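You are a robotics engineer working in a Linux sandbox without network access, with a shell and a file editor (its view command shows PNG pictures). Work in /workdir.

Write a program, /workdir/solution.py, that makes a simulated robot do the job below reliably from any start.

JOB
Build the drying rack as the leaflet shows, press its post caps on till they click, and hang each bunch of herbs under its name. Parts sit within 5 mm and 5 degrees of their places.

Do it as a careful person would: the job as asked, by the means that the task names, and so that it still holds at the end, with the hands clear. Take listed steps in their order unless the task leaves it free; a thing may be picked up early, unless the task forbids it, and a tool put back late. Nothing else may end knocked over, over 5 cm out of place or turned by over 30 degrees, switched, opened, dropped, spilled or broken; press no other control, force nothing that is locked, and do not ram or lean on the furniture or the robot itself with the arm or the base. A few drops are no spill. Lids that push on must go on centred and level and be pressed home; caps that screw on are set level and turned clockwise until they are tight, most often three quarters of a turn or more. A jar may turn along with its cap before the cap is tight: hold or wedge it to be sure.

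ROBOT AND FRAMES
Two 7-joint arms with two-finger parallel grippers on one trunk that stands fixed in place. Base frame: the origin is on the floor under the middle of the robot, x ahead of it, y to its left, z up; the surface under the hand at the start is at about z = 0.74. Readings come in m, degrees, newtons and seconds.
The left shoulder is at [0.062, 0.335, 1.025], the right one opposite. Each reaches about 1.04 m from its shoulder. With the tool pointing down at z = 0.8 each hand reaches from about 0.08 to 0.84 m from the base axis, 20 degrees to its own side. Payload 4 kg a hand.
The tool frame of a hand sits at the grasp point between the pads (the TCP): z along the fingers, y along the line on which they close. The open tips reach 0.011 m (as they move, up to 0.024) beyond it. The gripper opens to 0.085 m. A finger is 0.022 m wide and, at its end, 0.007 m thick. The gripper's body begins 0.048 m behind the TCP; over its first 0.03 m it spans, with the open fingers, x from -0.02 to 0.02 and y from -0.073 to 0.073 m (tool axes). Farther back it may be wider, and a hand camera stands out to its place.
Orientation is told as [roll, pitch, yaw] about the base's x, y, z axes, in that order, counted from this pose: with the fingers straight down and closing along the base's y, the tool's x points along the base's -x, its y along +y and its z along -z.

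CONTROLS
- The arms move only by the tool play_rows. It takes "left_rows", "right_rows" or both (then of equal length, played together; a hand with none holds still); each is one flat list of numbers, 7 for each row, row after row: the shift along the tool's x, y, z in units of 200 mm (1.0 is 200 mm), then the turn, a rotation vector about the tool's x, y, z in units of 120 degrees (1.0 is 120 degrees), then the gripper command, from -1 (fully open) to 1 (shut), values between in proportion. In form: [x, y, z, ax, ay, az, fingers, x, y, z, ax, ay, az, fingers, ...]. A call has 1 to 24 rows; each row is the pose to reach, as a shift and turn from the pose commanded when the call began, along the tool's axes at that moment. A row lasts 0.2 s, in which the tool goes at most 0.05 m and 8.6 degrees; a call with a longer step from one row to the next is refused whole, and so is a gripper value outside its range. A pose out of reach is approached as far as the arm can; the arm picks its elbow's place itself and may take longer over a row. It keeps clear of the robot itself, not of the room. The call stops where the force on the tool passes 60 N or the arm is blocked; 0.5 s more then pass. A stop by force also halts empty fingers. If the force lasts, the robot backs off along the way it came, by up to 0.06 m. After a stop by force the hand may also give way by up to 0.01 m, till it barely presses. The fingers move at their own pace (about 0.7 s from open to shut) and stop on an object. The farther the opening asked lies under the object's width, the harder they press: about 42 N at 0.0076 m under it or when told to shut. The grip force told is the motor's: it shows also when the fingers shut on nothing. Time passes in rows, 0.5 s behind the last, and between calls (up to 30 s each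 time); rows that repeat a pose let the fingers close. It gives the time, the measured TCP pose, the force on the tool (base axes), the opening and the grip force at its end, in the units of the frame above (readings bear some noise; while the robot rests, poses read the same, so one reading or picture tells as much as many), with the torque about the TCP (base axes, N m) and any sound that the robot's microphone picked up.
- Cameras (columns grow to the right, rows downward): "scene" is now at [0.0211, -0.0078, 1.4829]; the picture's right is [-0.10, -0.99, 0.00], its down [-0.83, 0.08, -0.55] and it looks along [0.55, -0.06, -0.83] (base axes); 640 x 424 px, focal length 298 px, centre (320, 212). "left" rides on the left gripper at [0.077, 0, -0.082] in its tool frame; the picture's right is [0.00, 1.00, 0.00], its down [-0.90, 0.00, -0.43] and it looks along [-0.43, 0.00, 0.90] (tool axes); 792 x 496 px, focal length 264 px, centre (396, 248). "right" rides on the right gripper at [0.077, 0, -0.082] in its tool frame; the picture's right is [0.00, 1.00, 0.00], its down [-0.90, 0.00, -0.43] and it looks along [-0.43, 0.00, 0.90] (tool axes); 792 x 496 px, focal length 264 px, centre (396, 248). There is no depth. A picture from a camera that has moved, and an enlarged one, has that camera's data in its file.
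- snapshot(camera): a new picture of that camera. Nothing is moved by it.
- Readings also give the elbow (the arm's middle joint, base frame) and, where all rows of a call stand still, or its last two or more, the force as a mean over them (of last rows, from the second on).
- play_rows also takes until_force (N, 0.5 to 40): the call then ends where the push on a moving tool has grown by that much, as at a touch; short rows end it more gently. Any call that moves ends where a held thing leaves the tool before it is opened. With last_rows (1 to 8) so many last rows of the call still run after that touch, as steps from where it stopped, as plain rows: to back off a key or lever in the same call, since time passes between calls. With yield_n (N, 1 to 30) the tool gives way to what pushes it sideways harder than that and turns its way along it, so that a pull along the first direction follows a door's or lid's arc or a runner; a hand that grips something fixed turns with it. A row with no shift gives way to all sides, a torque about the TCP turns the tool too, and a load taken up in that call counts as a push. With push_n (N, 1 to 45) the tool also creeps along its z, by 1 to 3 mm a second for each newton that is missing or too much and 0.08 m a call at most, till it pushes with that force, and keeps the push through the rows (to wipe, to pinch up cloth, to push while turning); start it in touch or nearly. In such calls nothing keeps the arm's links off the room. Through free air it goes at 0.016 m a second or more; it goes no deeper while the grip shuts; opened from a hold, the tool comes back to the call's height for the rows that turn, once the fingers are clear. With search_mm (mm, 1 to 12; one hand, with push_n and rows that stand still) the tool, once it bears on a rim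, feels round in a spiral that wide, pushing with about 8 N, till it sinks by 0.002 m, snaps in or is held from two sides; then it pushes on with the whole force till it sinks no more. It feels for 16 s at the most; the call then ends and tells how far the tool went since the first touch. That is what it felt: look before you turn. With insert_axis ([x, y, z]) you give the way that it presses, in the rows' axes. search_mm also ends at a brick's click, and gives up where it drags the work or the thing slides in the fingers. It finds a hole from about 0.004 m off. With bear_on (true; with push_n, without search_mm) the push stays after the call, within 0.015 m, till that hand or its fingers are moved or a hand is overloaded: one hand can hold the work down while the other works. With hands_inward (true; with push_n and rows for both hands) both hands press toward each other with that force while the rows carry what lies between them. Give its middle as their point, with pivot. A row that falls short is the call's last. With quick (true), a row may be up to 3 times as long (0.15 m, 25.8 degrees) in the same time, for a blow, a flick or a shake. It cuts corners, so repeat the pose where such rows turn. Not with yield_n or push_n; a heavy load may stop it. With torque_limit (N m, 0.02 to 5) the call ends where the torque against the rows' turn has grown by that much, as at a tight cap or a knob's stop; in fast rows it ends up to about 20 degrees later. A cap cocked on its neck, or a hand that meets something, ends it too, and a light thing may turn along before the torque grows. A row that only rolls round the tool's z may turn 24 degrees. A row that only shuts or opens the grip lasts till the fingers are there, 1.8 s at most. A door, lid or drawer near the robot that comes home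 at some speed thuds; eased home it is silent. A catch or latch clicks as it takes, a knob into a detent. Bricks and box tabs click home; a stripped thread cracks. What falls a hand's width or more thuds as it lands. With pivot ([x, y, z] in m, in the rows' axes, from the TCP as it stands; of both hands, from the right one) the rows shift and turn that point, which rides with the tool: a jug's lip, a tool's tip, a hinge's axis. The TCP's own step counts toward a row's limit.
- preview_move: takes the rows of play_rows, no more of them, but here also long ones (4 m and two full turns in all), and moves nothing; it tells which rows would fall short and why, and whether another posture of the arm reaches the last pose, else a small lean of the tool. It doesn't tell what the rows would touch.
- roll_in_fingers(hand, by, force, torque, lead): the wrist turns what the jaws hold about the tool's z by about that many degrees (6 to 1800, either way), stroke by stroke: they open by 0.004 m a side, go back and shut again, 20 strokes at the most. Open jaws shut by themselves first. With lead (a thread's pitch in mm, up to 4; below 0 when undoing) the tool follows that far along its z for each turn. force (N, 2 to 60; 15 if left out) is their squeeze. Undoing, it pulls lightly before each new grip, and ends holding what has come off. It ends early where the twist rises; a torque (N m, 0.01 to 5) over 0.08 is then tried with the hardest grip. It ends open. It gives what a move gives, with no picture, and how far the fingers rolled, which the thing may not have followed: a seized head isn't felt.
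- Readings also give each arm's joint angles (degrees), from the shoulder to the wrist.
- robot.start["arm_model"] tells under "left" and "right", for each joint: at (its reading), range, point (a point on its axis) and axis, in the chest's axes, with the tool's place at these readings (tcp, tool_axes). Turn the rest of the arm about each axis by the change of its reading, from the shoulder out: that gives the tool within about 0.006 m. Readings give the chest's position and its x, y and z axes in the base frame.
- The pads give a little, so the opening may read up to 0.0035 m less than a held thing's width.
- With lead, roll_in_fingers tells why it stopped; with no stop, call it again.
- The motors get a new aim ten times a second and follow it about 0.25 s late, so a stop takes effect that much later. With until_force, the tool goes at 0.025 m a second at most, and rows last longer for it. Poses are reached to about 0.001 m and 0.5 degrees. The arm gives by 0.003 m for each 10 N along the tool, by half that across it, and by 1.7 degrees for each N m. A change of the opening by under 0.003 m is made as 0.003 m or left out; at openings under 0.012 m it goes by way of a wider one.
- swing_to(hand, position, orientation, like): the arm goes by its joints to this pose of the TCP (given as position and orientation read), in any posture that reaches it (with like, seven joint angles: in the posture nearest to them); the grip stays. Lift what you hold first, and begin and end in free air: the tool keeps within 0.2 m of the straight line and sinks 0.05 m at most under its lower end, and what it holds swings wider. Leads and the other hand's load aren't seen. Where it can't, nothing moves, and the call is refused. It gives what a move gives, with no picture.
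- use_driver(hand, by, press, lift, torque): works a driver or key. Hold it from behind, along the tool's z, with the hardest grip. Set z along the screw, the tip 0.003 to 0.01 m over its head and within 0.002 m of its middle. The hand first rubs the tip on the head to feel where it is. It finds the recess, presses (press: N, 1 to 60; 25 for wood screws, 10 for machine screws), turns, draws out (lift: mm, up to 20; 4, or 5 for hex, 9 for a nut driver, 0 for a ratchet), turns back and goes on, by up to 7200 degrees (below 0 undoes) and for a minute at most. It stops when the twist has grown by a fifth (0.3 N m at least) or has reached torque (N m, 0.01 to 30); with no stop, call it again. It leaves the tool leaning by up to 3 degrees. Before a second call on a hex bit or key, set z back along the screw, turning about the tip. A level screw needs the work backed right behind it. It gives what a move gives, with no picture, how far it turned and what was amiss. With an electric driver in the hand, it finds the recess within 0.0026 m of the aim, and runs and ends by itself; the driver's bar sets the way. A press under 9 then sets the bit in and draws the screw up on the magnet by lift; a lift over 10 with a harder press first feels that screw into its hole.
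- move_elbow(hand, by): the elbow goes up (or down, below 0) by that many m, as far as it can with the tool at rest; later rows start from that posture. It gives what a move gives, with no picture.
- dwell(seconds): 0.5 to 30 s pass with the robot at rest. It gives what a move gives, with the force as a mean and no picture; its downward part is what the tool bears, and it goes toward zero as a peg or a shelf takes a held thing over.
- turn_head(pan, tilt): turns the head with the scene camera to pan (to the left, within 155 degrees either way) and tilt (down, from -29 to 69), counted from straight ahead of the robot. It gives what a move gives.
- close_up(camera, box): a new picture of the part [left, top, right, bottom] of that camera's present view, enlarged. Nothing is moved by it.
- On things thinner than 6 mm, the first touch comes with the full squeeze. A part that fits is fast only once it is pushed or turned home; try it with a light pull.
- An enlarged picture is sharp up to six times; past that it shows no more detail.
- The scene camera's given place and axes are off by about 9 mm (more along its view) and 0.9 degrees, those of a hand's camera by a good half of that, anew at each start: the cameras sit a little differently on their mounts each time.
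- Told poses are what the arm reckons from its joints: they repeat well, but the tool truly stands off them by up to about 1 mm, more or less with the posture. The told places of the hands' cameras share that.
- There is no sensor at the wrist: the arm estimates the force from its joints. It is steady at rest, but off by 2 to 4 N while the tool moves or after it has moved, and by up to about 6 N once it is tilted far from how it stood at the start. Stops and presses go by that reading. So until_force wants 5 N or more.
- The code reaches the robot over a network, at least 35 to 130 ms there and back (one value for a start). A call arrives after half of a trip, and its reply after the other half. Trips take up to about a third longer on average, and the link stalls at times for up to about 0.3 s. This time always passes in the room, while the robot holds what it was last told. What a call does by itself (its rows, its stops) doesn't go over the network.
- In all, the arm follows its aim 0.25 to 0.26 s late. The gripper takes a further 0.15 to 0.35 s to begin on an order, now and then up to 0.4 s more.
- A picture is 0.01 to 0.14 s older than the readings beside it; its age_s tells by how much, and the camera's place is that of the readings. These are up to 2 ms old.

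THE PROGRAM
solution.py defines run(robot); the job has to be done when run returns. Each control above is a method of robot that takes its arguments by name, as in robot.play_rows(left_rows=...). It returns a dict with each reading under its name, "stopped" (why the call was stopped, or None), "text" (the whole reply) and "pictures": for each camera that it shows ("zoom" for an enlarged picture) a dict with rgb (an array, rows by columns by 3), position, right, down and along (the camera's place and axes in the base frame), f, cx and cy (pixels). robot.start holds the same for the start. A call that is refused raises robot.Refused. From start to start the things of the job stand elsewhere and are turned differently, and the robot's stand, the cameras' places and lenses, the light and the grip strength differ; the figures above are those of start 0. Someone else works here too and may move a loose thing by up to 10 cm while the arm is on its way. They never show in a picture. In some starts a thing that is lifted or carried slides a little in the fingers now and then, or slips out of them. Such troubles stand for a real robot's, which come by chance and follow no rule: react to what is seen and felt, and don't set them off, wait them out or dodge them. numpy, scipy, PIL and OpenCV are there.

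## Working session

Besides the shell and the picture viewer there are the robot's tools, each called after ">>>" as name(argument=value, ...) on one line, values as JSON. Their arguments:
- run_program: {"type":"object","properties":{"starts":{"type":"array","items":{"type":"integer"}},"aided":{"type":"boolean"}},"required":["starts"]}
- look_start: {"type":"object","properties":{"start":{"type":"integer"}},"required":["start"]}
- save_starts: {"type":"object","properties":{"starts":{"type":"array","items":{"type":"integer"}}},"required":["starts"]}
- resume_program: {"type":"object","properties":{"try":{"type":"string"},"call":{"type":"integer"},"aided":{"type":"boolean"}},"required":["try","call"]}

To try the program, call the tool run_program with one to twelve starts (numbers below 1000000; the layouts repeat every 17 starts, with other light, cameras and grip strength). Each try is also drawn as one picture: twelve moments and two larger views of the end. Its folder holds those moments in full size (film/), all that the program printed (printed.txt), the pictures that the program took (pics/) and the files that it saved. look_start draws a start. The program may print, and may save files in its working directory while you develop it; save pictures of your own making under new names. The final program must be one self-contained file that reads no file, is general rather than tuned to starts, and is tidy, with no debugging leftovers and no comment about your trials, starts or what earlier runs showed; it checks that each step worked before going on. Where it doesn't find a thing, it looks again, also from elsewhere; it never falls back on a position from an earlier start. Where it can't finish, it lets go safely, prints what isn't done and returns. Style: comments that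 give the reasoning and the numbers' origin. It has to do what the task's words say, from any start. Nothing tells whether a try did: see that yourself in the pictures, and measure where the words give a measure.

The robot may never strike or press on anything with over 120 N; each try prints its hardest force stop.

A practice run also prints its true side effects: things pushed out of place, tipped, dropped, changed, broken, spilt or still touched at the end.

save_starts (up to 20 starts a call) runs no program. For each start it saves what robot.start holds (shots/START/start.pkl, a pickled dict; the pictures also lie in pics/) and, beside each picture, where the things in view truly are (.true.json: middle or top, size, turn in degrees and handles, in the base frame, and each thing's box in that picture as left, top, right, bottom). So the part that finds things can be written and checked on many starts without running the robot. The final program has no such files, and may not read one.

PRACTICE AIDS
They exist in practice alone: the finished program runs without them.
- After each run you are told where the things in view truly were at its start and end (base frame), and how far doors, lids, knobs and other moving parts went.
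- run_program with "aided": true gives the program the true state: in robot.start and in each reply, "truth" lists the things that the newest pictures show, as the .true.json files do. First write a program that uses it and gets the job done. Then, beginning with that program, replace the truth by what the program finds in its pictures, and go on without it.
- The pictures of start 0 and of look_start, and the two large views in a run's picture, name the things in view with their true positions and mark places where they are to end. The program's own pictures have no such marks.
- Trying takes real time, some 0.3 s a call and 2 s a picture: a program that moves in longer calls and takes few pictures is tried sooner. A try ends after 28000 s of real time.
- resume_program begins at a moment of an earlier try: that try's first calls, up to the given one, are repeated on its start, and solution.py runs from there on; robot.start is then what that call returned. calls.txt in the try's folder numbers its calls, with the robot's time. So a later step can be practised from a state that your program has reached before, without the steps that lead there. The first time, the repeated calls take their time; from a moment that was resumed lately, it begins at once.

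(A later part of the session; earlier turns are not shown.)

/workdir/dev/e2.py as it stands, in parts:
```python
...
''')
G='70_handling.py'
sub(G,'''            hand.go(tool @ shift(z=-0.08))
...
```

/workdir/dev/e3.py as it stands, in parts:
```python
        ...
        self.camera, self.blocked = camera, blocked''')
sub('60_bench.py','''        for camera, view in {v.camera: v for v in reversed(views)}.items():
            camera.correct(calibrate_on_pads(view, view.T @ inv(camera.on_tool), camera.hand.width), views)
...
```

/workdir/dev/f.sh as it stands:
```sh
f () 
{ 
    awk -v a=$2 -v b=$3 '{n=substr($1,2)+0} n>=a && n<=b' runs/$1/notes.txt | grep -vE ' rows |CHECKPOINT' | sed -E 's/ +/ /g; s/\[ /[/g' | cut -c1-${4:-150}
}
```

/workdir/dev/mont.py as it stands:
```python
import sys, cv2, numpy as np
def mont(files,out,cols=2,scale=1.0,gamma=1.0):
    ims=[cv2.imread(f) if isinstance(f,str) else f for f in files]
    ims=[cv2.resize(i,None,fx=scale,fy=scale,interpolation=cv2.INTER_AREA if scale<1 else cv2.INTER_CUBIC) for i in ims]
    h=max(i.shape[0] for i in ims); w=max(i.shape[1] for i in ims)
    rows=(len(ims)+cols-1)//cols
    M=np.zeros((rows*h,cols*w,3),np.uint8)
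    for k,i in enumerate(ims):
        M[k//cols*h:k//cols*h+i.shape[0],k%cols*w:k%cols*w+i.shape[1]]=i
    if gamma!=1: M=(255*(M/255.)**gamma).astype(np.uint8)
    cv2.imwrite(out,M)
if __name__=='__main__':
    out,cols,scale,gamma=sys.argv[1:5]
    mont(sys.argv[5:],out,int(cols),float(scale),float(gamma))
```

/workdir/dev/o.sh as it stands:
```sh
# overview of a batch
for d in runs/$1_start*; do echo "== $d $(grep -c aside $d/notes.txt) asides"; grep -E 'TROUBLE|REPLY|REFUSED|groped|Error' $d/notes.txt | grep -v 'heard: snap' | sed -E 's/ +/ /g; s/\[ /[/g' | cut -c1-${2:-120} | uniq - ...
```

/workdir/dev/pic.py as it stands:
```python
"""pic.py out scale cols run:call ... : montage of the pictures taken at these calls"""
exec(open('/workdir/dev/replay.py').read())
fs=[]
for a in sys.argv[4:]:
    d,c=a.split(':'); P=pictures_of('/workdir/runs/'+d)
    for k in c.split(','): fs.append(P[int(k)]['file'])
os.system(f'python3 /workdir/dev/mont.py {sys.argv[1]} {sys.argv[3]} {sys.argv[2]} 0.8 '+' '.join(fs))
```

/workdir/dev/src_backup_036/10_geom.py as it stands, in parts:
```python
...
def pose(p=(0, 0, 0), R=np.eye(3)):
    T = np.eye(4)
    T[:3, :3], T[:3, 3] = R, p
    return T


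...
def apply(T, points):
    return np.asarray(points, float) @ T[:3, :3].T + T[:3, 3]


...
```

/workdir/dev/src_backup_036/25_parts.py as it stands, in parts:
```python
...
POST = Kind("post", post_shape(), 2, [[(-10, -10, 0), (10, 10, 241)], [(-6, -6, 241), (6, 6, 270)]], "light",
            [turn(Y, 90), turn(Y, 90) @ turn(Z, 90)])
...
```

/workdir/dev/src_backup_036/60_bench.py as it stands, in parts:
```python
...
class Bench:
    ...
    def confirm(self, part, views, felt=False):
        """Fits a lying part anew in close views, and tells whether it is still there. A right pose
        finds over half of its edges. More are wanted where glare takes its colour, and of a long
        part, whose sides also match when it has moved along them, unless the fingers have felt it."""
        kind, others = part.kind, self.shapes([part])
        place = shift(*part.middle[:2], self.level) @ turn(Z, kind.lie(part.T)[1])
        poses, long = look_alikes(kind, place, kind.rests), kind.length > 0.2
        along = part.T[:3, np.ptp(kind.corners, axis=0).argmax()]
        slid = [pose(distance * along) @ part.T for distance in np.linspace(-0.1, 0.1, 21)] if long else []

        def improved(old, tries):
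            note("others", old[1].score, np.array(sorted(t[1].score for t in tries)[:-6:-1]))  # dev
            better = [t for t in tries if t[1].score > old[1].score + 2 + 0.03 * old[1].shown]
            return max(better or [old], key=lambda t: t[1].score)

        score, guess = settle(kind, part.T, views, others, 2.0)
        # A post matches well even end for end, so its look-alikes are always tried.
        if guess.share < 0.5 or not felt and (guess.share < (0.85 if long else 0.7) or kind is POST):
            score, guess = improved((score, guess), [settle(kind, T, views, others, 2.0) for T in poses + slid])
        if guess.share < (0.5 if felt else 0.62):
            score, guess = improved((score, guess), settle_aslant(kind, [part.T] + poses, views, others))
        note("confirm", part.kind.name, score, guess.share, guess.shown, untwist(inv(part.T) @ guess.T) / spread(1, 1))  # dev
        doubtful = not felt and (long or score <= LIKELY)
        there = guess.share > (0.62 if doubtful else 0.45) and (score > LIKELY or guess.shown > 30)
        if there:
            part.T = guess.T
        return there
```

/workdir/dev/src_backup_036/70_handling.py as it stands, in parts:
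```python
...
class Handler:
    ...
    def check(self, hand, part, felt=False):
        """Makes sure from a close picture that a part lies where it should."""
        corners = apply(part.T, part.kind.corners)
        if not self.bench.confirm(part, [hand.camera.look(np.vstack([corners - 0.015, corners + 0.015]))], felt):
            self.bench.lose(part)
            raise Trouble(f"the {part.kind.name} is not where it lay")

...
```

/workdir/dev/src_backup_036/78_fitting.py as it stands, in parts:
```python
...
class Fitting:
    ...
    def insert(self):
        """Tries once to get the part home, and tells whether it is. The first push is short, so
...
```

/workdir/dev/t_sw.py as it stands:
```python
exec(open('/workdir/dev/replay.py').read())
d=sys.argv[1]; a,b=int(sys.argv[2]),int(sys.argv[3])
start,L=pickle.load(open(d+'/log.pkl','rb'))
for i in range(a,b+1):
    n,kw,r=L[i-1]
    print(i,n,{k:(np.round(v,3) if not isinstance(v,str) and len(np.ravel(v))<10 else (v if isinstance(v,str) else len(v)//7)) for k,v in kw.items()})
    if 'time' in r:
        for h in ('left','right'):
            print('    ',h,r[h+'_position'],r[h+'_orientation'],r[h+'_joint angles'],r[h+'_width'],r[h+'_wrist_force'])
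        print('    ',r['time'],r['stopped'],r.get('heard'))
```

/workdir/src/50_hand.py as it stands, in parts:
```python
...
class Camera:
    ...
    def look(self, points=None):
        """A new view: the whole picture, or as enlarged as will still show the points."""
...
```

```bash
cd /workdir; bash dev/o.sh 038 150; . dev/f.sh; f 038_start151 28 175 190 | grep -vE '\] (rows|swing|others)' | head -90
```

```text
== runs/038_start144 1 asides
1 [498 974s] TROUBLE the bunch is not where it lay
== runs/038_start145 2 asides
1 [112 256s] TROUBLE the key is not where it lay
1 [353 723s] REPLY heard: thud | stopped in row 6 (left hand): the held thing left the tool; the commanded pose is now the measured one
1 [353 723s] TROUBLE the rail slipped out of the left hand
1 [397 797s] TROUBLE the cap does not lie as it seemed to
== runs/038_start146 2 asides
1 [32 101s] TROUBLE not found: key
== runs/038_start147 2 asides
1 [57 158s] TROUBLE the fingers met something on their way to the post
3 [68 180s] TROUBLE the right arm was held up on its way
1 [93 253s] REPLY heard: thud
1 [95 256s] TROUBLE the post is not where it lay
2 [352 760s] TROUBLE the screen does not lie as it seemed to
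== runs/038_start148 8 asides
2 [336 703s] TROUBLE the rack is not where it stood
1 [524 1081s] TROUBLE the screen can't be made out in the fingers
2 [705 1397s] REFUSED it found no way there; nothing moved
== runs/038_start149 4 asides
== runs/038_start150 3 asides
1 [49 132s] REPLY stopped in row 6 (right hand): the held thing left the tool; the commanded pose is now the measured one
1 [49 132s] TROUBLE the post slipped out of the right hand
1 [483 988s] TROUBLE the bunch is not where it lay
== runs/038_start151 7 asides
1 [65 170s] TROUBLE the fingers met something on their way to the post
1 [104 274s] TROUBLE the post does not lie as it seemed to
1 [155 406s] REPLY the right tool went since the first touch: [-0.0008, 0.0002, -0.0019]
1 [157 406s] groped 27.38 [-0.79 1.25 -27.38]
1 [173 443s] REPLY the right tool went since the first touch: [-0.001, -0.0001, -0.0019]
1 [175 443s] groped 29.55 [-0.53 0.01 -29.55]
1 [189 478s] REPLY the right tool went since the first touch: [0.0001, -0.0006, -0.0019]
1 [191 478s] groped 28.02 [-1.02 1.06 -28.02]
1 [211 519s] REPLY the right tool went since the first touch: [-0.0003, -0.0005, -0.0021]
1 [213 519s] groped 27.66 [-0.78 1.12 -27.66]
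1 [215 524s] TROUBLE the right post won't go home
1 [234 578s] REPLY the right tool went since the first touch: [-0.0001, -0.001, -0.0022]
1 [236 578s] groped 27.11 [-0.85 1.24 -27.11]
1 [250 612s] REPLY the right tool went since the first touch: [-0.0006, -0.0006, -0.0022]
1 [252 612s] groped 27.66 [-0.86 1.46 -27.66]
1 [275 657s] REPLY the right tool went since the first touch: [-0.0006, 0.0005, -0.0021]
1 [277 657s] groped 26.54 [-0.05 -0.59 -26.54]
1 [290 690s] REPLY the right tool went since the first touch: [-0.0002, -0.0001, -0.0021]
1 [292 690s] groped 28.56 [-0.94 0.65 -28.56]
1 [294 695s] TROUBLE the right post won't go home
1 [338 801s] REPLY the left tool went since the first touch: [-0.0001, -0.0012, -0.0013]
1 [340 801s] groped 30.0 [0.07 0.51 -30. ]
1 [355 836s] REPLY the left tool went since the first touch: [-0.0015, 0.0005, -0.0016]
1 [357 836s] groped 28.7 [-0.26 -0.48 -28.7 ]
1 [370 870s] REPLY the left tool went since the first touch: [0.0001, -0.0006, -0.0014]
1 [372 870s] groped 28.99 [-0.49 0.05 -28.99]
1 [386 903s] REPLY the left tool went since the first touch: [0.0001, -0.0011, -0.0016]
1 [388 903s] groped 28.78 [-0.29 0.38 -28.78]
1 [390 909s] TROUBLE the right post won't go home
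1 [411 962s] REPLY the left tool went since the first touch: [-0.0001, 0.0004, -0.0019]
1 [413 962s] groped 29.89 [-0.15 -0.09 -29.89]
1 [427 996s] REPLY the left tool went since the first touch: [0.0002, -0.0007, -0.0019]
1 [429 996s] groped 30.02 [0.18 0.24 -30.02]
1 [444 1031s] REPLY the left tool went since the first touch: [0.0004, -0.0011, -0.002]
1 [446 1031s] groped 28.14 [-0.62 -0.01 -28.14]
1 [462 1068s] REPLY the left tool went since the first touch: [-0.0001, -0.0004, -0.0019]
1 [464 1068s] groped 27.33 [-0.36 -0.26 -27.33]
1 [466 1074s] TROUBLE the right post won't go home
1 [509 1172s] REPLY the right tool went since the first touch: [-0.0002, -0.001, -0.0021]
1 [511 1172s] groped 28.87 [-1.06 1.1 -28.87]
1 [524 1204s] REPLY the right tool went since the first touch: [-0.001, -0.0002, -0.0019]
1 [526 1204s] groped 28.17 [-0.53 0.67 -28.17]
1 [539 1236s] REPLY the right tool went since the first touch: [-0.0006, -0.0002, -0.002]
1 [541 1236s] groped 28.1 [-0.16 -0.4 -28.1 ]
1 [554 1268s] REPLY the right tool went since the first touch: [-0.0004, -0.0003, -0.0019]
1 [556 1268s] groped 27.14 [-0.67 -0.16 -27.14]
1 [558 1273s] TROUBLE the right post won't go home
1 [581 1327s] REPLY the right tool went since the first touch: [-0.0012, -0.0003, -0.002]
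1 [583 1327s] groped 26.36 [-0.68 0.16 -26.36]
1 [596 1359s] REPLY the right tool went since the first touch: [-0.0004, -0.0003, -0.0022]
1 [598 1359s] groped 27.85 [-0.81 0.88 -27.86]
1 [611 1390s] REPLY the right tool went since the first touch: [-0.0006, -0.001, -0.0022]
1 [613 1390s] groped 28.87 [-1.04 1.17 -28.87]
1 [627 1423s] REPLY the right tool went since the first touch: [0.0002, -0.001, -0.0023]
1 [629 1423s] groped 28.63 [-0.86 0.8 -28.63]
1 [631 1428s] TROUBLE the right post won't go home
1 [672 1524s] REPLY the left tool went since the first touch: [-0.0001, -0.0002, -0.0016]
1 [674 1524s] groped 29.06 [-0.15 0.29 -29.06]
1 [687 1555s] REPLY the left tool went since the first touch: [0.0004, -0.0007, -0.0015]
1 [689 1555s] groped 28.93 [-0.87 0.23 -28.93]
1 [702 1586s] REPLY the left tool went since the first touch: [-0.0003, -0.0005, -0.0017]
1 [704 1586s] groped 28.43 [0.04 -0.65 -28.43]
1 [718 1619s] REPLY the left tool went since the first touch: [-0.0002, -0.0003, -0.0018]
1 [720 1619s] groped 28.6 [-0.57 0. -28.6 ]
1 [722 1624s] TROUBLE the right post won't go home
== runs/038_start152 4 asides
1 [422 844s] TROUBLE the cap does not lie as it seemed to
== runs/038_start153 2 asides
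1 [47 128s] TROUBLE the rack has been moved
1 [271 564s] REPLY stopped in row 11 (right hand): the held thing left the tool; the commanded pose is now the measured one
1 [271 564s] TROUBLE the key slipped out of the right hand
== runs/038_start154 0 asides
== runs/038_start155 4 asides
1 [26 74s] TROUBLE the fingers met something on their way to the rail
[31 96s] rack 0 0.84 199 [1.17 4.19 0.14 0.22 -0.01 -0.21]
[31 96s] aside rail 1 4.42 [0.47 0.06 0.75]
[36 112s] confirm rail 0.92 0.91 243 [-0.81 -0.02 1.52 0.01 -0.05 0. ]
[39 118s] took rail 24.1 21.2 [3.3 -0.1 1.3]
[40 118s] confirm rail 0.89 0.93 237 [0.03 0.08 0.19 0.05 0.01 0.07]
[47 131s] confirm rail 0.93 0.91 251 [-1.03 0.84 1.77 0. -0.04 0.09]
[47 131s] tips right 0.9 [0.42 0.06 -0.91]
[50 143s] drag bunch [0.64 -0.1 0.75] [array([0.02, 0. , 0. ])]
[53 151s] dragged [-0.2 -1. -0.5] [29.27 3.67 -18.27]
[57 156s] bunch [0.95 0.02 0.02]
[57 156s] fill the left post right 2.58 [0.4 0.05 0.75]
[60 163s] confirm post 0.99 1.0 78 [-0.97 -0.66 -0.01 -0.1 0.02 -0. ]
[65 170s] confirm post 0.59 0.78 101 [-5.06 16.38 269.17 178.82 1.37 -0.73]
[65 170s] TROUBLE the fingers met something on their way to the post
[65 170s] fill the left post left 2.95 [0.35 0.04 0.75]
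[69 186s] confirm post 0.96 0.95 80 [-0.71 -0.93 -0.38 -0.2 0.01 -0. ]
[73 195s] took post 20.1 26.1 [-1. -0.3 5.5]
[74 195s] confirm post 0.98 0.97 62 [-1.18 -1.35 -1.36 -0.38 0.07 -0. ]
[79 212s] watch 70 [-0.31 0.91 -0.29]
[80 212s] rack 0 0.8 168 [-0.24 0.11 0.91 0.01 0.03 0.1 ]
[82 212s] measure 2 0.79 0.52 83 [0.1 -0.06 -0.28 -0.22 -0.15 -0.05] [-1.18 -1.58 1.11 -0.19 0.02 -0.45] [0.89 0.11 -0.56]
[86 217s] measure 2 0.85 0.58 105 [-0.01 0.08 0.16 0.01 0. -0.04] [-0.24 -0.03 0.03 0.04 0.01 0.01] [1.11 0.16 -0.43]
[86 217s] aim 12.0 [-0.08 -0.13 0.42]
[90 226s] pushed 20.0 20.06 [-0.3 -2.6 -1.9]
[92 226s] measure 2 0.79 0.55 144 [-0.07 -0.01 -0.16 0.25 0.01 0.11] [-0.27 0.31 0.08 -0.06 0.01 0.25] [1.12 0.27 -0.38]
[92 226s] reach 22.0 19.86 [-0.15 -0.01 -19.86]
[93 230s] pushed -2.0 -1.35 [1. -2.5 0.1]
[95 230s] measure 2 0.77 0.54 190 [0.08 0.15 -0.03 0.1 -0.06 -0.12] [-0.3 -0.08 -0.22 -0.06 0.01 0.74] [1.17 0.17 -0.34]
[95 230s] reach 0.0 -0.76 [0.38 0.12 0.76]
[99 235s] holds the left post 0.81 192 0.56 [0.11 -0.16 -0.64 0.1 -0.12 -0.71]
[99 235s] aside post 52 7.9 [0.5 0.6 0.75]
[104 274s] confirm post 0.61 0.74 99 [0.77 -0.6 -27.41 0.03 0.02 -0. ]
[104 274s] TROUBLE the post does not lie as it seemed to
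[104 274s] aside post 37 6.94 [0.4 -0.01 0.75]
[107 299s] confirm post 0.99 0.99 88 [1.18 0.48 0.95 -0.01 -0.03 -0. ]
[110 306s] took post 20.1 25.7 [0.5 -1.9 0.6]
[111 306s] confirm post 0.97 0.97 74 [1.84 -0.91 -1.22 -0.19 0. -0. ]
[118 322s] confirm post 0.99 0.98 90 [-1.26 0.92 -0.92 -0.29 0.03 0. ]
[118 322s] fill the right post right 2.2 [0.4 -0.01 0.75]
[123 337s] confirm post 0.77 0.92 78 [-0.44 -1.33 0.45 0.07 -0.01 0. ]
[126 344s] took post 20.1 25.9 [-0.3 0.2 3.2]
[127 344s] confirm post 0.97 0.95 60 [-0.35 -1.14 1.07 -0.19 0.01 0. ]
[133 364s] watch 70 [0.19 0.94 -0.28]
[134 364s] rack 0 0.77 232 [0.73 -1.4 -0.25 0.25 -0.07 -0.55]
[136 364s] measure 2 0.81 0.52 87 [-0.13 0.15 0.31 -0.68 0.13 -0.38] [1.66 -1.5 -0.69 0.11 -0.02 -0.33] [-0.61 0.36 0.63]
[140 370s] measure 2 0.81 0.58 113 [0.19 0.01 -0.31 -0.09 -0.02 -0.07] [0.01 -0.13 0.35 0.01 0.01 -0.06] [-0.62 0.47 0.81]
[140 370s] aim 12.0 [-0.84 0.5 0.59]
[144 375s] measure 2 0.86 0.69 124 [-0.2 -0.02 0.57 0.25 0.02 0.2 ] [-0.77 -0.15 0.32 0.06 -0. 0.11] [-0.28 0.66 1.82]
[144 375s] aim 4.0 [-0.84 0.53 0.98]
[148 379s] measure 2 0.85 0.66 107 [-0.12 -0.01 0.19 0.24 0.06 0.15] [0.43 -0.17 -0.78 -0.06 -0.01 -0.18] [0.56 0.95 3.18]
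[148 379s] aim 4.0 [0.08 -1.03 -1.72]
[152 387s] pushed 20.0 29.35 [2.7 0. -1.7]
[154 387s] measure 2 0.81 0.73 128 [0.14 -0.02 -0.03 -0.01 0.04 0.1 ] [-0.77 0.16 0.86 0.04 0.02 0.03] [0.66 0.94 3.25]
[154 387s] reach 22.0 28.53 [-0.03 1.26 -28.53]
[155 406s] REPLY the right tool went since the first touch: [-0.0008, 0.0002, -0.0019]
[157 406s] measure 2 0.84 0.69 128 [-0.33 -0.01 -0.64 0.22 0. 0.2 ] [0.2 -0.04 -0.27 -0. 0. -0.03] [0.62 0.81 3.27]
[157 406s] groped 27.38 [-0.79 1.25 -27.38]
[160 409s] measure 2 0.87 0.56 112 [-0.9 -0.03 -0.69 0.04 -0.04 -0.04] [0.56 -0.11 -0.61 -0.03 -0.03 -0.02] [0.56 0.95 3.37]
[164 414s] measure 2 0.85 0.6 113 [-0.06 0.02 0.23 -0.04 0.04 -0.05] [-0.56 0.19 0.64 0.03 0.01 -0.06] [1.66 1.18 1.77]
[164 414s] aim 12.0 [0.17 0.7 1.02]
[167 417s] measure 2 0.82 0.71 125 [0.02 0.02 -0.16 0.1 0.01 0.03] [-0.17 0.1 0.09 0.01 0.01 0.02] [1.77 1.28 1.93]
[167 417s] aim 4.0 [-0.3 -0.18 0.33]
[170 425s] pushed 20.0 28.65 [2.6 -0.8 -1.1]
[172 425s] measure 2 0.84 0.77 131 [-0.04 0. 0.14 -0.08 -0.01 -0.03] [-0.05 0.01 -0.1 -0. 0.02 0.04] [1.91 1.37 2.01]
[172 425s] reach 22.0 28.47 [-0.26 -0.32 -28.47]
[173 443s] REPLY the right tool went since the first touch: [-0.001, -0.0001, -0.0019]
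[175 443s] measure 2 0.85 0.76 131 [-1.92 -0.08 -2.32 0.22 -0.11 0.12] [0.07 -0.33 0.22 0.01 0.01 0.08] [1.74 1.4 2.1 ]
[175 443s] groped 29.55 [-0.53 0.01 -29.55]
```

```bash
cd /workdir; ls runs/038_start151/fit_0{06,10,15,17}*; python3 - <<'E'
import cv2,numpy as np,glob
fs=['runs/038_start151/fit_0172.jpg','runs/038_start151/fit_0127.jpg']
ims=[cv2.imread(f) for f in fs]; print([i.shape for i in ims])
w=max(i.shape[1] for i in ims)
cv2.imwrite('pics/m.png',np.vstack([np.pad(i,((0,4),(0,w-i.shape[1]),(0,0))) for i in ims]))
E
```

```text
runs/038_start151/fit_0154.jpg
runs/038_start151/fit_0157.jpg
runs/038_start151/fit_0172.jpg
runs/038_start151/fit_0175.jpg
runs/038_start151/fit_0178.jpgls: cannot access 'runs/038_start151/fit_006*': No such file or directory
ls: cannot access 'runs/038_start151/fit_010*': No such file or directory
[ WARN:0@0.010] global loadsave.cpp:275 findDecoder imread_('runs/038_start151/fit_0127.jpg'): can't open/read file: check file path/integrity
Traceback (most recent call last):
  File "<stdin>", line 3, in <module>
AttributeError: 'NoneType' object has no attribute 'shape'
```

View /workdir/pics/m.png

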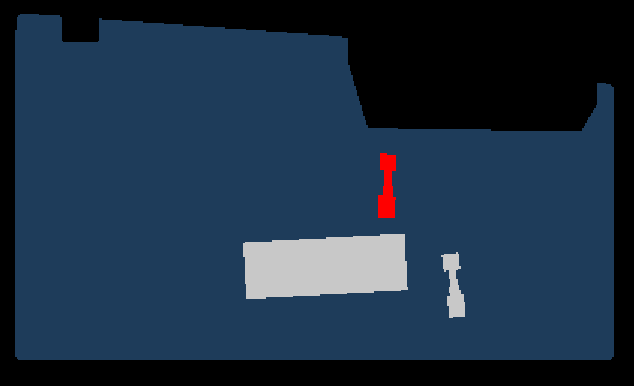

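View /workdir/runs/038_start151/fit_0172.jpg

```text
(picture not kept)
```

```bash
cd /workdir; cat dev/t_cf2.py; sed -n '/^def look_alikes/,$p' src/35_find.py | head -120; sed -n '/^POST = /,/^KEY/p;/^def post/,/^def /p' src/25_parts.py | head -40; grep -n 'POST_' src/25_parts.py | head
```

```text
"""t_cf2.py runs...: replays the close checks before each take, and compares with the notes"""
import os
os.environ['OMP_NUM_THREADS']=os.environ['OPENBLAS_NUM_THREADS']='1'
exec(open('/workdir/dev/replay.py').read())
import re
cv2.setNumThreads(1)
last={}
def note(*a): last[a[0]]=a
def show(*a): pass
for d in sys.argv[1:]:
    start,L=pickle.load(open(d+'/log.pkl','rb')); pics=pictures_of(d)
    notes=[(int(l.split()[0][1:]),l.split()[2:]) for l in open(d+'/notes.txt') if re.match(r'\[\d+ \d+s\] ',l)]
    B=None; state=0
    for n,w in notes:
        if w[0]=='CHECKPOINT': state=n; B=None; felt=False; k=0
        if w[0]=='took': felt=True
        if w[0]=='confirm' and state:
            k+=1
            if k>2: continue
            if B is None: B=load_state(f'{d}/state_{state}.pkl')
            kind=globals()[w[1].upper()]; b=B.bench
            B.body.reading=[r for _,_,r in L[:n] if 'time' in r][-1]
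            for h in B.hands: h.tool=h.read_tool()
            v=view_of(B,pics[n]); v.camera.hand.tool=v.tool; v.blocked=v.camera.blocked()
            tcp=(v.tool@shift(z=0.08*(not felt)))[:3,3]
            ps=[p for p in b.of(kind) if not p.seat and np.linalg.norm((p.middle-tcp)[:2])<max(0.05,kind.length/2)]
            if not ps:
                if kind is not CAP: continue
                ps=[Part(CAP,shift(tcp[0],tcp[1],b.level)@CAP.rests[0])]; b.parts+=ps
            p=min(ps,key=lambda p:np.linalg.norm((p.middle-tcp)[:2])); T0=p.T; last.clear(); t=time.process_time()
            ok=b.confirm(p,[v],felt); c=last['confirm']; ang=apart(T0,p.T)[1]; old=np.array([float(x) for x in re.findall(r'-?\d+\.?\d*',' '.join(w[2:]))])
            oldang=np.linalg.norm(old[6:9])
            flag=(not ok) or ang>8 or oldang>8 or (kind is POST and os.environ.get('P'))
            if flag: print(d[5:],n,kind.name,'felt' if felt else '', ok,round(c[2],2),round(c[3],2),'old',old[1],'ang',round(ang),round(oldang),'tilt',round(np.degrees(np.arccos(p.T[2,2]))),round(heading(p.T[:,2])),last.get('others',(0,0,0))[1:] and np.round(np.r_[last.get('others',(0,0,0))[1:]],0),round(time.process_time()-t,1),flush=True)
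def look_alikes(kind, place, rests):
    """The poses of a part in these rests at a place on the table. From afar a post's foot is
    hardly told from its top, or a cap's mouth from its dome or side."""
    yaws = {POST: (0, 180), RAIL: (0, 180), KEY: (0, 180), CAP: range(0, 360, 30)}.get(kind, (0,))
    return [place @ turn(Z, yaw) @ rest for rest in rests for yaw in yaws]


def spot(kind, rests, views, plan, things, level, others, count):
    """The poses of up to count parts of a kind, the likeliest first. things is the map of what
    is still unexplained, and others are the (shape, pose) of the parts already known."""
    found = []
    for rest in rests:
        for place in candidates(kind, rest, plan, things, level, count + 2):
            tries = [settle(kind, T, views, others, 3.0) for T in look_alikes(kind, place, [rest])]
            score, guess = max(tries, key=lambda t: t[0])
            found.append((score * (1 if rest is rests[0] else 0.85), guess))  # in doubt, the usual rest
    note(kind.name, np.array(sorted((f[0] for f in found), reverse=True)))  # dev
    distinct = []
    for score, guess in sorted(found, key=lambda t: -t[0]):
        middle = apply(guess.T, kind.middle)
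        # A long part that runs out of the pictures would match anywhere along its length.
        whole = np.any([view.shows(apply(guess.T, kind.corners)) for view in views], axis=0).mean() > 0.85
        if score > LIKELY and whole and all(np.linalg.norm(apply(U, kind.middle) - middle) > 0.02 for U in distinct):
            distinct.append(guess.T)
    return distinct[:count]


def reconcile(views, points):
    """For each hand's camera, the turn about its TCP that makes the views agree best on where
    among these points things lie. It is rough, but unlike edges it has no false rests."""
    cameras = list(dict.fromkeys(v.camera for v in views))
    seen = np.array([v.shows(points, 10) for v in views])
    blurred = [cv2.GaussianBlur(v.things, (0, 0), 2.5) for v in views]

    def turns(x):
        return {c: inv(c.on_tool) @ twist(np.r_[0, 0, 0, r]) @ c.on_tool for c, r in zip(cameras, x.reshape(-1, 3))}

    def mismatch(x):
        maps = np.array([v.at(b, v.project(points, v.T @ turns(x)[v.camera])[0]) for v, b in zip(views, blurred)])
        return (maps - (maps * seen).sum(0) / np.maximum(seen.sum(0), 1))[seen]

    x, step = np.zeros(3 * len(cameras)), np.radians(0.2)
    for _ in range(8):
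        J = np.array([mismatch(x + e) - mismatch(x - e) for e in step * np.eye(len(x))]).T / (2 * step)
        x -= np.linalg.lstsq(J, mismatch(x), rcond=None)[0]
    return turns(x)


def calibrate_on_pads(camera, views):
    """The shift of a hand's camera that lays the open pads where it sees them. Its place is told to
    about 3 mm across its view and 6 mm along it, and the search goes five times as far."""
    views = [copy.copy(view) for view in views if view.camera is camera]
    for view in views:
        view.T, view.blocked = camera.on_tool, unblocked
    shape, origin = pad_shape(camera.hand.width), np.eye(4)
    shifts = itertools.product(range(-15, 16, 5), range(-15, 16, 5), range(-28, 29, 7))
    tries = [Guess(shape, pose(camera.on_tool[:3, :3] @ s * MM), spread(2.5, 0), origin) for s in shifts]
    for pads in tries:
        fit([pads], views)
    pads = Guess(shape, max(tries, key=lambda guess: guess.score).T, spread(1, 0), origin)
    fit([pads], views)
    note("pads", pads.share, pads.shown, pads.T[:3, 3] / MM)  # dev
    if pads.share < 0.6:  # a right fit finds nine tenths of their edges, a false one half
        raise Trouble(f"the {camera.name} camera can't make out its own pads")
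    return inv(camera.on_tool) @ inv(pads.T) @ camera.on_tool


def post_shape():
    """Its foot is at the origin and its key holes run along y."""
    s = Shape()
    s.box((-10, -10, 0), (10, 10, POST_SHOULDER))
    s.rod((0, 0, POST_SHOULDER), (0, 0, POST_TIP - 3), 6)
    s.rod((0, 0, POST_TIP - 3), (0, 0, POST_TIP), 6, 3.5)
    s.ring((0, 0, POST_TIP), X, Y, 3.5, 8)
    s.solid((-4.5, -4.5, POST_SHOULDER), (4.5, 4.5, POST_TIP))
    for z, side in itertools.product(KEY_HOLES, (-1, 1)):
        s.mouth((0, 10 * side, z), 4.5 * X, 6.4 * Z, side * Y)
    return s.done()


def screen_shape():
POST = Kind("post", post_shape(), 2, [[(-10, -10, 0), (10, 10, 241)], [(-6, -6, 241), (6, 6, 270)]], "light",
            [turn(Y, 90), turn(Y, 90) @ turn(Z, 90)])
SCREEN = Kind("screen", screen_shape(), 2,
              [[(-113, -45, 0), (113, -37, 16)], [(-113, 37, 0), (113, 45, 16)], [(-113, -45, 0), (-105, 45, 16)],
               [(105, -45, 0), (113, 45, 16)], [(-156, -21, 0), (-113, 21, 16)], [(113, -21, 0), (156, 21, 16)]],
              "light", [FLAT])
RAIL = Kind("rail", rail_shape(), 1, [[(-152, -12, 0), (152, 12, 18)]]
            + [[(peg_x(i) - 4, -PEG_TIP, 5), (peg_x(i) + 4, -12, 13)] for i in range(6)], "light", [FLAT])
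KEY = Kind("key", key_shape(), 4, [[(-10, -29, -6), (10, 0, 6)], [(-4, 0, -6), (4, 42, 6)]], "dark",
3:POST_X = 135           # sockets, screen ears and rail holes from the middle
6:POST_SHOULDER = 241    # from the post's foot, as are the next two
7:POST_TIP = 270
19:    for x in (-POST_X, POST_X):
27:    s.box((-10, -10, 0), (10, 10, POST_SHOULDER))
28:    s.rod((0, 0, POST_SHOULDER), (0, 0, POST_TIP - 3), 6)
29:    s.rod((0, 0, POST_TIP - 3), (0, 0, POST_TIP), 6, 3.5)
30:    s.ring((0, 0, POST_TIP), X, Y, 3.5, 8)
31:    s.solid((-4.5, -4.5, POST_SHOULDER), (4.5, 4.5, POST_TIP))
44:        s.collar(POST_X * side, 42, 22.5, 0, 16, without=[(0, int(side < 0))])
```

```bash
cd /workdir; cat > /tmp/e.py <<'E'
import sys
sys.path.insert(0,'/workdir/dev'); from ed import sub, cut
sub('60_bench.py','''        slid = [pose(distance * along) @ part.T for distance in np.linspace(-0.1, 0.1, 21)] if long else []
''','''        slid = [pose(distance * along) @ T for distance in np.linspace(-0.1, 0.1, 21 if long else 1) for T in poses]
''' .replace("np.linspace(-0.1, 0.1, 21 if long else 1)","0.01 * np.arange(-10, 11) * long")[:0] + '''        slid = [pose(0.01 * step * along) @ T for step in (range(-10, 11) if long else [0]) for T in poses]
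''')
sub('60_bench.py','for T in poses + slid])','for T in slid])')
sub('60_bench.py','# A post matches well even end for end, so its look-alikes are always tried.','# A post matches well even end for end or with its shoulder for its foot, so those are always tried.')
sub('70_handling.py','''        """Makes sure from a close picture that a part lies where it should."""
        corners = apply(part.T, part.kind.corners)
        if not self.bench.confirm(part, [hand.camera.look(np.vstack([corners - 0.015, corners + 0.015]))], felt):
''','''        """Makes sure from a close picture that a part lies where it should. So close, no more than
        one end of a post shows, so a post that has shifted has to be found anew as a whole."""
        corners, was = apply(part.T, part.kind.corners), part.middle
        there = self.bench.confirm(part, [hand.camera.look(np.vstack([corners - 0.015, corners + 0.015]))], felt)
        if not there or part.kind is POST and np.linalg.norm(part.middle - was) > 0.012:
''')
E
python3 /tmp/e.py; python3 dev/build.py dev troubles=12; sed -n '/def confirm/,$p' src/60_bench.py | head -24; P=1 timeout 500 python3 dev/t_cf2.py runs/038_start151 | cut -c1-200
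```

```text
2828 lines
    def confirm(self, part, views, felt=False):
        """Fits a lying part anew in close views, and tells whether it is still there. A right pose
        finds over half of its edges. More are wanted where glare takes its colour, and of a long
        part, whose sides also match when it has moved along them, unless the fingers have felt it."""
        kind, others = part.kind, self.shapes([part])
        place = shift(*part.middle[:2], self.level) @ turn(Z, kind.lie(part.T)[1])
        poses, long = look_alikes(kind, place, kind.rests), kind.length > 0.2
        along = part.T[:3, np.ptp(kind.corners, axis=0).argmax()]
        slid = [pose(0.01 * step * along) @ T for step in (range(-10, 11) if long else [0]) for T in poses]

        def improved(old, tries):
            note("others", old[1].score, np.array(sorted(t[1].score for t in tries)[:-6:-1]))  # dev
            better = [t for t in tries if t[1].score > old[1].score + 2 + 0.03 * old[1].shown]
            return max(better or [old], key=lambda t: t[1].score)

        score, guess = settle(kind, part.T, views, others, 2.0)
        # A post matches well even end for end or with its shoulder for its foot, so those are always tried.
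        if guess.share < 0.5 or not felt and (guess.share < (0.85 if long else 0.7) or kind is POST):
            score, guess = improved((score, guess), [settle(kind, T, views, others, 2.0) for T in slid])
        if guess.share < (0.5 if felt else 0.62):
            score, guess = improved((score, guess), settle_aslant(kind, [part.T] + poses, views, others))
        note("confirm", part.kind.name, score, guess.share, guess.shown, untwist(inv(part.T) @ guess.T) / spread(1, 1))  # dev
        doubtful = not felt and (long or score <= LIKELY)
        there = guess.share > (0.62 if doubtful else 0.45) and (score > LIKELY or guess.shown > 30)
038_start151 69 post  True 0.96 0.95 old 0.95 ang 0 0 tilt 90 -98 [32. 36. 35. 33. 32. 31.] 2.4
038_start151 74 post felt True 0.98 0.97 old 0.97 ang 0 0 tilt 90 -97 [0 0] 0.0
038_start151 104 post  True 0.95 0.95 old 0.74 ang 180 0 tilt 90 -89 [15. 28. 25. 24. 22. 20.] 2.6
038_start151 107 post  True 0.99 0.99 old 0.99 ang 0 0 tilt 90 91 [44. 39. 38. 36. 36. 35.] 2.2
038_start151 111 post felt True 0.97 0.97 old 0.97 ang 0 0 tilt 90 91 [0 0] 0.0
038_start151 123 post  True 0.77 0.92 old 0.92 ang 0 0 tilt 90 -59 [24. 23. 20. 20. 17. 15.] 2.4
038_start151 127 post felt True 0.97 0.95 old 0.95 ang 0 0 tilt 90 -58 [0 0] 0.0
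038_start151 306 post  False 0.0 0.25 old 1.0 ang 0 0 tilt 90 -58 [-1.] 3.9
038_start151 310 post  True 0.71 0.95 old 0.95 ang 0 0 tilt 90 -88 [34. 34. 31. 31. 29. 27.] 2.3
038_start151 314 post felt True 0.94 0.9 old 0.9 ang 0 0 tilt 90 -88 [0 0] 0.0
038_start151 474 post  True 0.0 0.74 old 1.0 ang 180 0 tilt 88 92 [-6. 35. 29.] 4.6
038_start151 478 post  True 0.73 0.95 old 0.95 ang 0 0 tilt 90 -88 [26. 28. 26. 25. 22. 20.] 2.4
038_start151 482 post felt True 0.96 0.95 old 0.95 ang 0 0 tilt 90 -88 [0 0] 0.0
038_start151 640 post  True 0.99 1.0 old 1.0 ang 1 1 tilt 90 -89 [41. 37. 34. 34. 33. 31.] 2.3
038_start151 644 post  True 0.71 0.95 old 0.95 ang 0 0 tilt 90 -88 [34. 35. 32. 32. 30. 28.] 2.4
038_start151 648 post felt True 0.96 0.93 old 0.93 ang 0 0 tilt 90 -88 [0 0] 0.0
038_start151 730 post  True 0.99 1.0 old 1.0 ang 0 0 tilt 90 -88 [37. 31. 30. 29. 28. 28.] 2.3
```

```bash
cd /workdir; grep -n 'last_seen' src/* dev/*.py | cut -c1-140; . dev/f.sh; f 038_start147 50 100 200 | grep -vE '\] (others)' | head -50
```

```text
src/60_bench.py:32:        self.last_seen = None        # where the part lost last had been
src/60_bench.py:36:        self.last_seen = part.middle
src/70_handling.py:111:        if bench.last_seen is not None:
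src/70_handling.py:112:            points = [bench.last_seen] + sorted(points, key=lambda p: np.linalg.norm(p - bench.last_seen))
[52 150s] confirm post 0.7 0.82 65 [-0.8 0.37 -0.65 -0.08 0.02 -0. ]
[57 158s] confirm post 0.7 0.81 64 [-0.47 0.17 0.42 0.01 0.01 -0. ]
[57 158s] TROUBLE the fingers met something on their way to the post
[57 158s] fill the left post right 3.8 [0.4 -0.05 0.75]
[60 162s] confirm post 0.79 0.76 70 [-0.89 0.37 -0.13 -0.03 0.01 0. ]
[63 169s] took post 20.1 45.1 [-1. -1.3 2.6]
[64 169s] confirm post 0.95 0.94 52 [-0.67 -0.2 0.03 -0.01 0.04 0. ]
[68 180s] TROUBLE the right arm was held up on its way
[70 187s] TROUBLE the right arm was held up on its way
[74 196s] rack 0 0.85 199 [0.05 0.07 0. 0.01 -0.01 0.05]
[79 218s] watch 70 [-0.13 0.95 -0.29]
[80 218s] rack 0 0.83 189 [-0.38 -0.28 0.29 0.01 -0.02 0.02]
[82 218s] shifted 36.32 54.31
[82 218s] measure 2 0.8 0.63 83 [0.04 0.05 0.81 -1.53 20.47 -0.86] [0.78 0.62 2.09 -0.14 -0.02 0.02] [-1.55 1.51 2.89]
[85 228s] TROUBLE the right arm was held up on its way
[88 236s] rack 0 0.84 199 [-0.93 -0.68 -2.04 0.13 0.04 -0.03]
[88 236s] aside post 1 3.79 [0.42 0.06 0.75]
[93 253s] REPLY heard: thud
[95 256s] confirm post 0.01 0.05 61 [-0.02 -3.09 80.24 -0.49 0. 0. ]
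[95 256s] TROUBLE the post is not where it lay
[98 265s] post [0.79 0.77 0.61 0.61 0.44 0.35]
[98 265s] fill the left post left 2.36 [0.41 0.13 0.75]
```

```bash
cd /workdir; python3 dev/t_sw.py runs/038_start147 53 57 | grep -vE '^ +left' | cut -c1-200;  python3 dev/t_sw.py runs/038_start147 63 70 | grep -vE '^ +left' | cut -c1-220; python3 dev/t_sw.py runs/038_start147 83 85 | grep -vE '^ +left' | cut -c1-220; grep -E '^\[(6[3-9]|70|8[2-5]) ' runs/038_start147/notes.txt | cut -c1-200
```

```text
53 play_rows {'right_rows': 6}
     right [0.3625, -0.0278, 0.7954] [0.1, 29.9, -87.9] [33.9, 36.4, 11.4, 127.0, -84.6, 34.1, 146.0] 0.0257 [-1.2, -1.0, -0.1]
     152.4 None None
54 play_rows {'right_rows': 10, 'until_force': np.int64(9)}
     right [0.362, -0.0114, 0.7661] [0.1, 30.0, -87.9] [34.9, 41.5, 9.5, 126.1, -93.4, 32.9, 153.1] 0.0257 [-1.8, -0.3, 0.2]
     155.4 stopped in row 10 (right hand): the force on the tool changed by as much as was asked; the commanded pose now lies on the row's line, as far along as the tool got None
55 play_rows {'right_rows': array([0.  , 0.  , 0.  , 0.  , 0.  , 0.  , 0.39])}
     right [0.362, -0.0115, 0.7661] [0.1, 30.0, -87.9] [34.9, 41.5, 9.6, 126.1, -93.4, 32.9, 153.1] 0.0257 [-1.6, -0.5, 0.0]
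     156.2 None None
56 play_rows {'right_rows': 7}
     right [0.3638, -0.0507, 0.8353] [0.1, 30.0, -88.0] [32.4, 29.6, 14.0, 127.4, -72.6, 37.0, 136.4] 0.0257 [-1.5, -0.4, -1.2]
     158.2 None None
57 snapshot {'camera': 'right'}
63 play_rows {'right_rows': array([0.  , 0.  , 0.  , 0.  , 0.  , 0.  , 0.72])}
     right [0.4037, -0.0425, 0.7662] [-0.2, 30.2, -89.9] [28.6, 42.5, 10.9, 122.2, -84.9, 35.6, 148.8] 0.0201 [-1.0, -1.3, 2.6]
     169.0 None None
64 snapshot {'camera': 'right'}
65 play_rows {'right_rows': 7}
     right [0.4037, -0.0429, 0.816] [-0.1, 30.1, -89.9] [30.6, 35.0, 13.5, 121.5, -73.3, 37.6, 135.3] 0.0201 [-0.9, 0.1, -0.7]
     171.2 None None
66 play_rows {'right_rows': 15}
     right [0.5367, 0.073, 0.9374] [-45.9, 1.6, -177.9] [34.5, 40.5, 22.9, 90.1, -72.4, 62.2, 28.0] 0.0201 [-0.7, -0.9, -0.6]
     175.0 None None
67 play_rows {'right_rows': 15}
     right [0.6273, 0.1451, 0.9549] [-7.7, -60.5, 103.2] [28.2, 56.8, 20.2, 63.8, -83.8, 74.2, -62.5] 0.0221 [4.1, -0.3, 13.3]
     178.6 None None
68 play_rows {'right_rows': 5}
     right [0.6088, 0.1408, 0.951] [-25.6, -55.5, 125.7] [29.6, 55.1, 21.2, 67.5, -83.0, 74.4, -48.5] 0.0205 [-0.9, 1.5, 10.6]
     180.2 None None
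69 play_rows {'right_rows': 21}
     right [0.3213, -0.5189, 1.0941] [1.7, 0.8, 134.9] [17.0, -0.2, 51.9, 97.8, 2.0, 81.8, -10.5] 0.0201 [-0.2, -1.3, -1.2]
     185.2 None None
70 play_rows {'right_rows': 4}
     right [0.3566, -0.4947, 1.0862] [-1.5, -0.8, 134.3] [16.2, 4.5, 51.7, 96.0, -5.2, 81.8, -9.5] 0.0201 [-0.9, -0.7, -1.0]
     186.6 None None
83 play_rows {'right_rows': 7}
     right [0.6213, 0.1515, 0.9316] [-10.6, -82.5, 105.8] [19.6, 67.1, 6.6, 66.8, -97.2, 80.6, -45.6] 0.0201 [2.1, 9.6, 25.8]
     224.9 None None
84 play_rows {'right_rows': 6}
     right [0.6234, 0.1436, 0.9311] [-1.1, -65.1, 97.4] [25.4, 60.2, 16.2, 64.7, -86.2, 75.4, -59.8] 0.0201 [-1.6, -0.1, -2.1]
     226.7 None None
85 play_rows {'right_rows': 6}
     right [0.6234, 0.1435, 0.9464] [-1.3, -65.2, 97.5] [25.4, 58.9, 16.2, 64.5, -85.6, 75.7, -61.2] 0.0201 [-0.1, 0.8, -1.4]
     228.5 None None
[63 169s] took post 20.1 45.1 [-1.  -1.3  2.6]
[64 169s] confirm post 0.95 0.94 52 [-0.67 -0.2   0.03 -0.01  0.04  0.  ]
[65 171s] CHECKPOINT 0
[65 171s] rows right 3 to [ 28.63  58.43  21.15  62.75 -83.5   75.97 -65.35] strain 0.54 0.44
[68 180s] TROUBLE the right arm was held up on its way
[68 180s] CHECKPOINT 0
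[68 180s] rows right 2 to [16.28  0.73 54.24 99.86 -0.61 79.73 -6.92] strain 0.17 0.02
[70 187s] TROUBLE the right arm was held up on its way
[70 187s] CHECKPOINT 0
[70 187s] rows right 2 to [14.99  0.75 52.9  99.83 -0.61 79.73 -6.96] strain 0.17 0.14
[82 218s] shifted 36.32 54.31
[82 218s] measure 2 0.8 0.63 83 [ 0.04  0.05  0.81 -1.53 20.47 -0.86] [ 0.78  0.62  2.09 -0.14 -0.02  0.02] [-1.55  1.51  2.89]
[85 228s] TROUBLE the right arm was held up on its way
[85 228s] CHECKPOINT 0
[85 228s] rows right 2 to [11.36  0.79 49.18 99.76 -0.61 79.73 -7.06] strain 0.14 0.02
```

```bash
cd /workdir; python3 dev/pic.py pics/m.png 0.9 2 038_start147:64,80,81,82; python3 dev/t_sw.py runs/038_start147 66 68 | cut -c1-200; python3 dev/t_sw.py runs/038_start147 75 79 | cut -c1-200
```

```text
66 play_rows {'right_rows': 15}
     left [0.3193, 0.5195, 1.0811] [-0.3, 0.3, -135.0] [-14.8, 0.9, 21.8, 99.3, 0.0, 79.7, -8.4] 0.0851 [0.2, -0.8, 1.0]
     right [0.5367, 0.073, 0.9374] [-45.9, 1.6, -177.9] [34.5, 40.5, 22.9, 90.1, -72.4, 62.2, 28.0] 0.0201 [-0.7, -0.9, -0.6]
     175.0 None None
67 play_rows {'right_rows': 15}
     left [0.3191, 0.5194, 1.0812] [-0.3, 0.3, -135.0] [-14.8, 0.9, 21.8, 99.3, 0.0, 79.7, -8.4] 0.0851 [0.5, -0.5, 0.5]
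     right [0.6273, 0.1451, 0.9549] [-7.7, -60.5, 103.2] [28.2, 56.8, 20.2, 63.8, -83.8, 74.2, -62.5] 0.0221 [4.1, -0.3, 13.3]
     178.6 None None
68 play_rows {'right_rows': 5}
     left [0.3191, 0.5195, 1.0811] [-0.3, 0.3, -135.0] [-14.8, 0.9, 21.8, 99.3, 0.0, 79.7, -8.4] 0.0851 [0.6, -0.6, 0.4]
     right [0.6088, 0.1408, 0.951] [-25.6, -55.5, 125.7] [29.6, 55.1, 21.2, 67.5, -83.0, 74.4, -48.5] 0.0205 [-0.9, 1.5, 10.6]
     180.2 None None
75 play_rows {'left_rows': 17}
     left [0.4962, 0.3802, 1.01] [-16.4, -13.8, 117.7] [5.3, 15.3, -2.8, 99.7, 24.3, 61.4, 45.3] 0.0851 [1.2, -2.0, 1.6]
     right [0.3199, -0.5203, 1.0803] [0.2, 0.1, 135.2] [14.7, 0.6, 52.3, 99.8, -0.3, 79.7, -7.2] 0.0201 [-1.2, 0.1, -2.3]
     200.4 None None
76 play_rows {'left_rows': 17}
     left [0.3209, 0.5202, 1.0794] [0.0, -0.1, -135.4] [-16.3, 1.4, 20.7, 99.0, -0.5, 79.7, -7.5] 0.0851 [1.6, 0.3, -0.5]
     right [0.3199, -0.5203, 1.0803] [0.2, 0.1, 135.2] [14.7, 0.6, 52.3, 99.8, -0.3, 79.7, -7.2] 0.0201 [-0.6, -1.3, -0.3]
     204.4 None None
77 play_rows {'right_rows': 21}
     left [0.3209, 0.5202, 1.0793] [-0.1, -0.1, -135.4] [-16.3, 1.5, 20.7, 99.0, -0.5, 79.7, -7.5] 0.0851 [1.3, 0.8, -0.4]
     right [0.6251, 0.1443, 0.9452] [-1.5, -59.4, 98.1] [27.9, 57.9, 19.6, 61.8, -81.5, 75.0, -66.5] 0.0201 [1.1, -1.0, 3.6]
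     209.3 None None
78 play_rows {'left_rows': 17}
     left [0.4485, 0.4626, 0.9993] [-32.7, -27.7, 136.0] [10.4, 16.9, -0.8, 111.9, 48.1, 64.1, 14.0] 0.0851 [-1.5, -1.0, 3.5]
     right [0.6247, 0.1447, 0.9452] [-1.4, -59.6, 98.0] [27.8, 58.0, 19.5, 61.8, -81.6, 75.0, -66.4] 0.0201 [0.1, -0.2, 3.2]
     213.5 None None
79 play_rows {'left_rows': 17}
     left [0.4966, 0.1242, 0.8983] [0.8, -48.0, 14.1] [38.1, 31.2, -17.2, 124.6, 90.9, 51.6, 35.7] 0.0851 [-1.3, -1.2, 0.7]
     right [0.6245, 0.1452, 0.9452] [-1.2, -59.7, 97.9] [27.8, 58.0, 19.4, 61.8, -81.6, 75.0, -66.4] 0.0201 [0.9, 0.0, 5.2]
     217.5 None None
```

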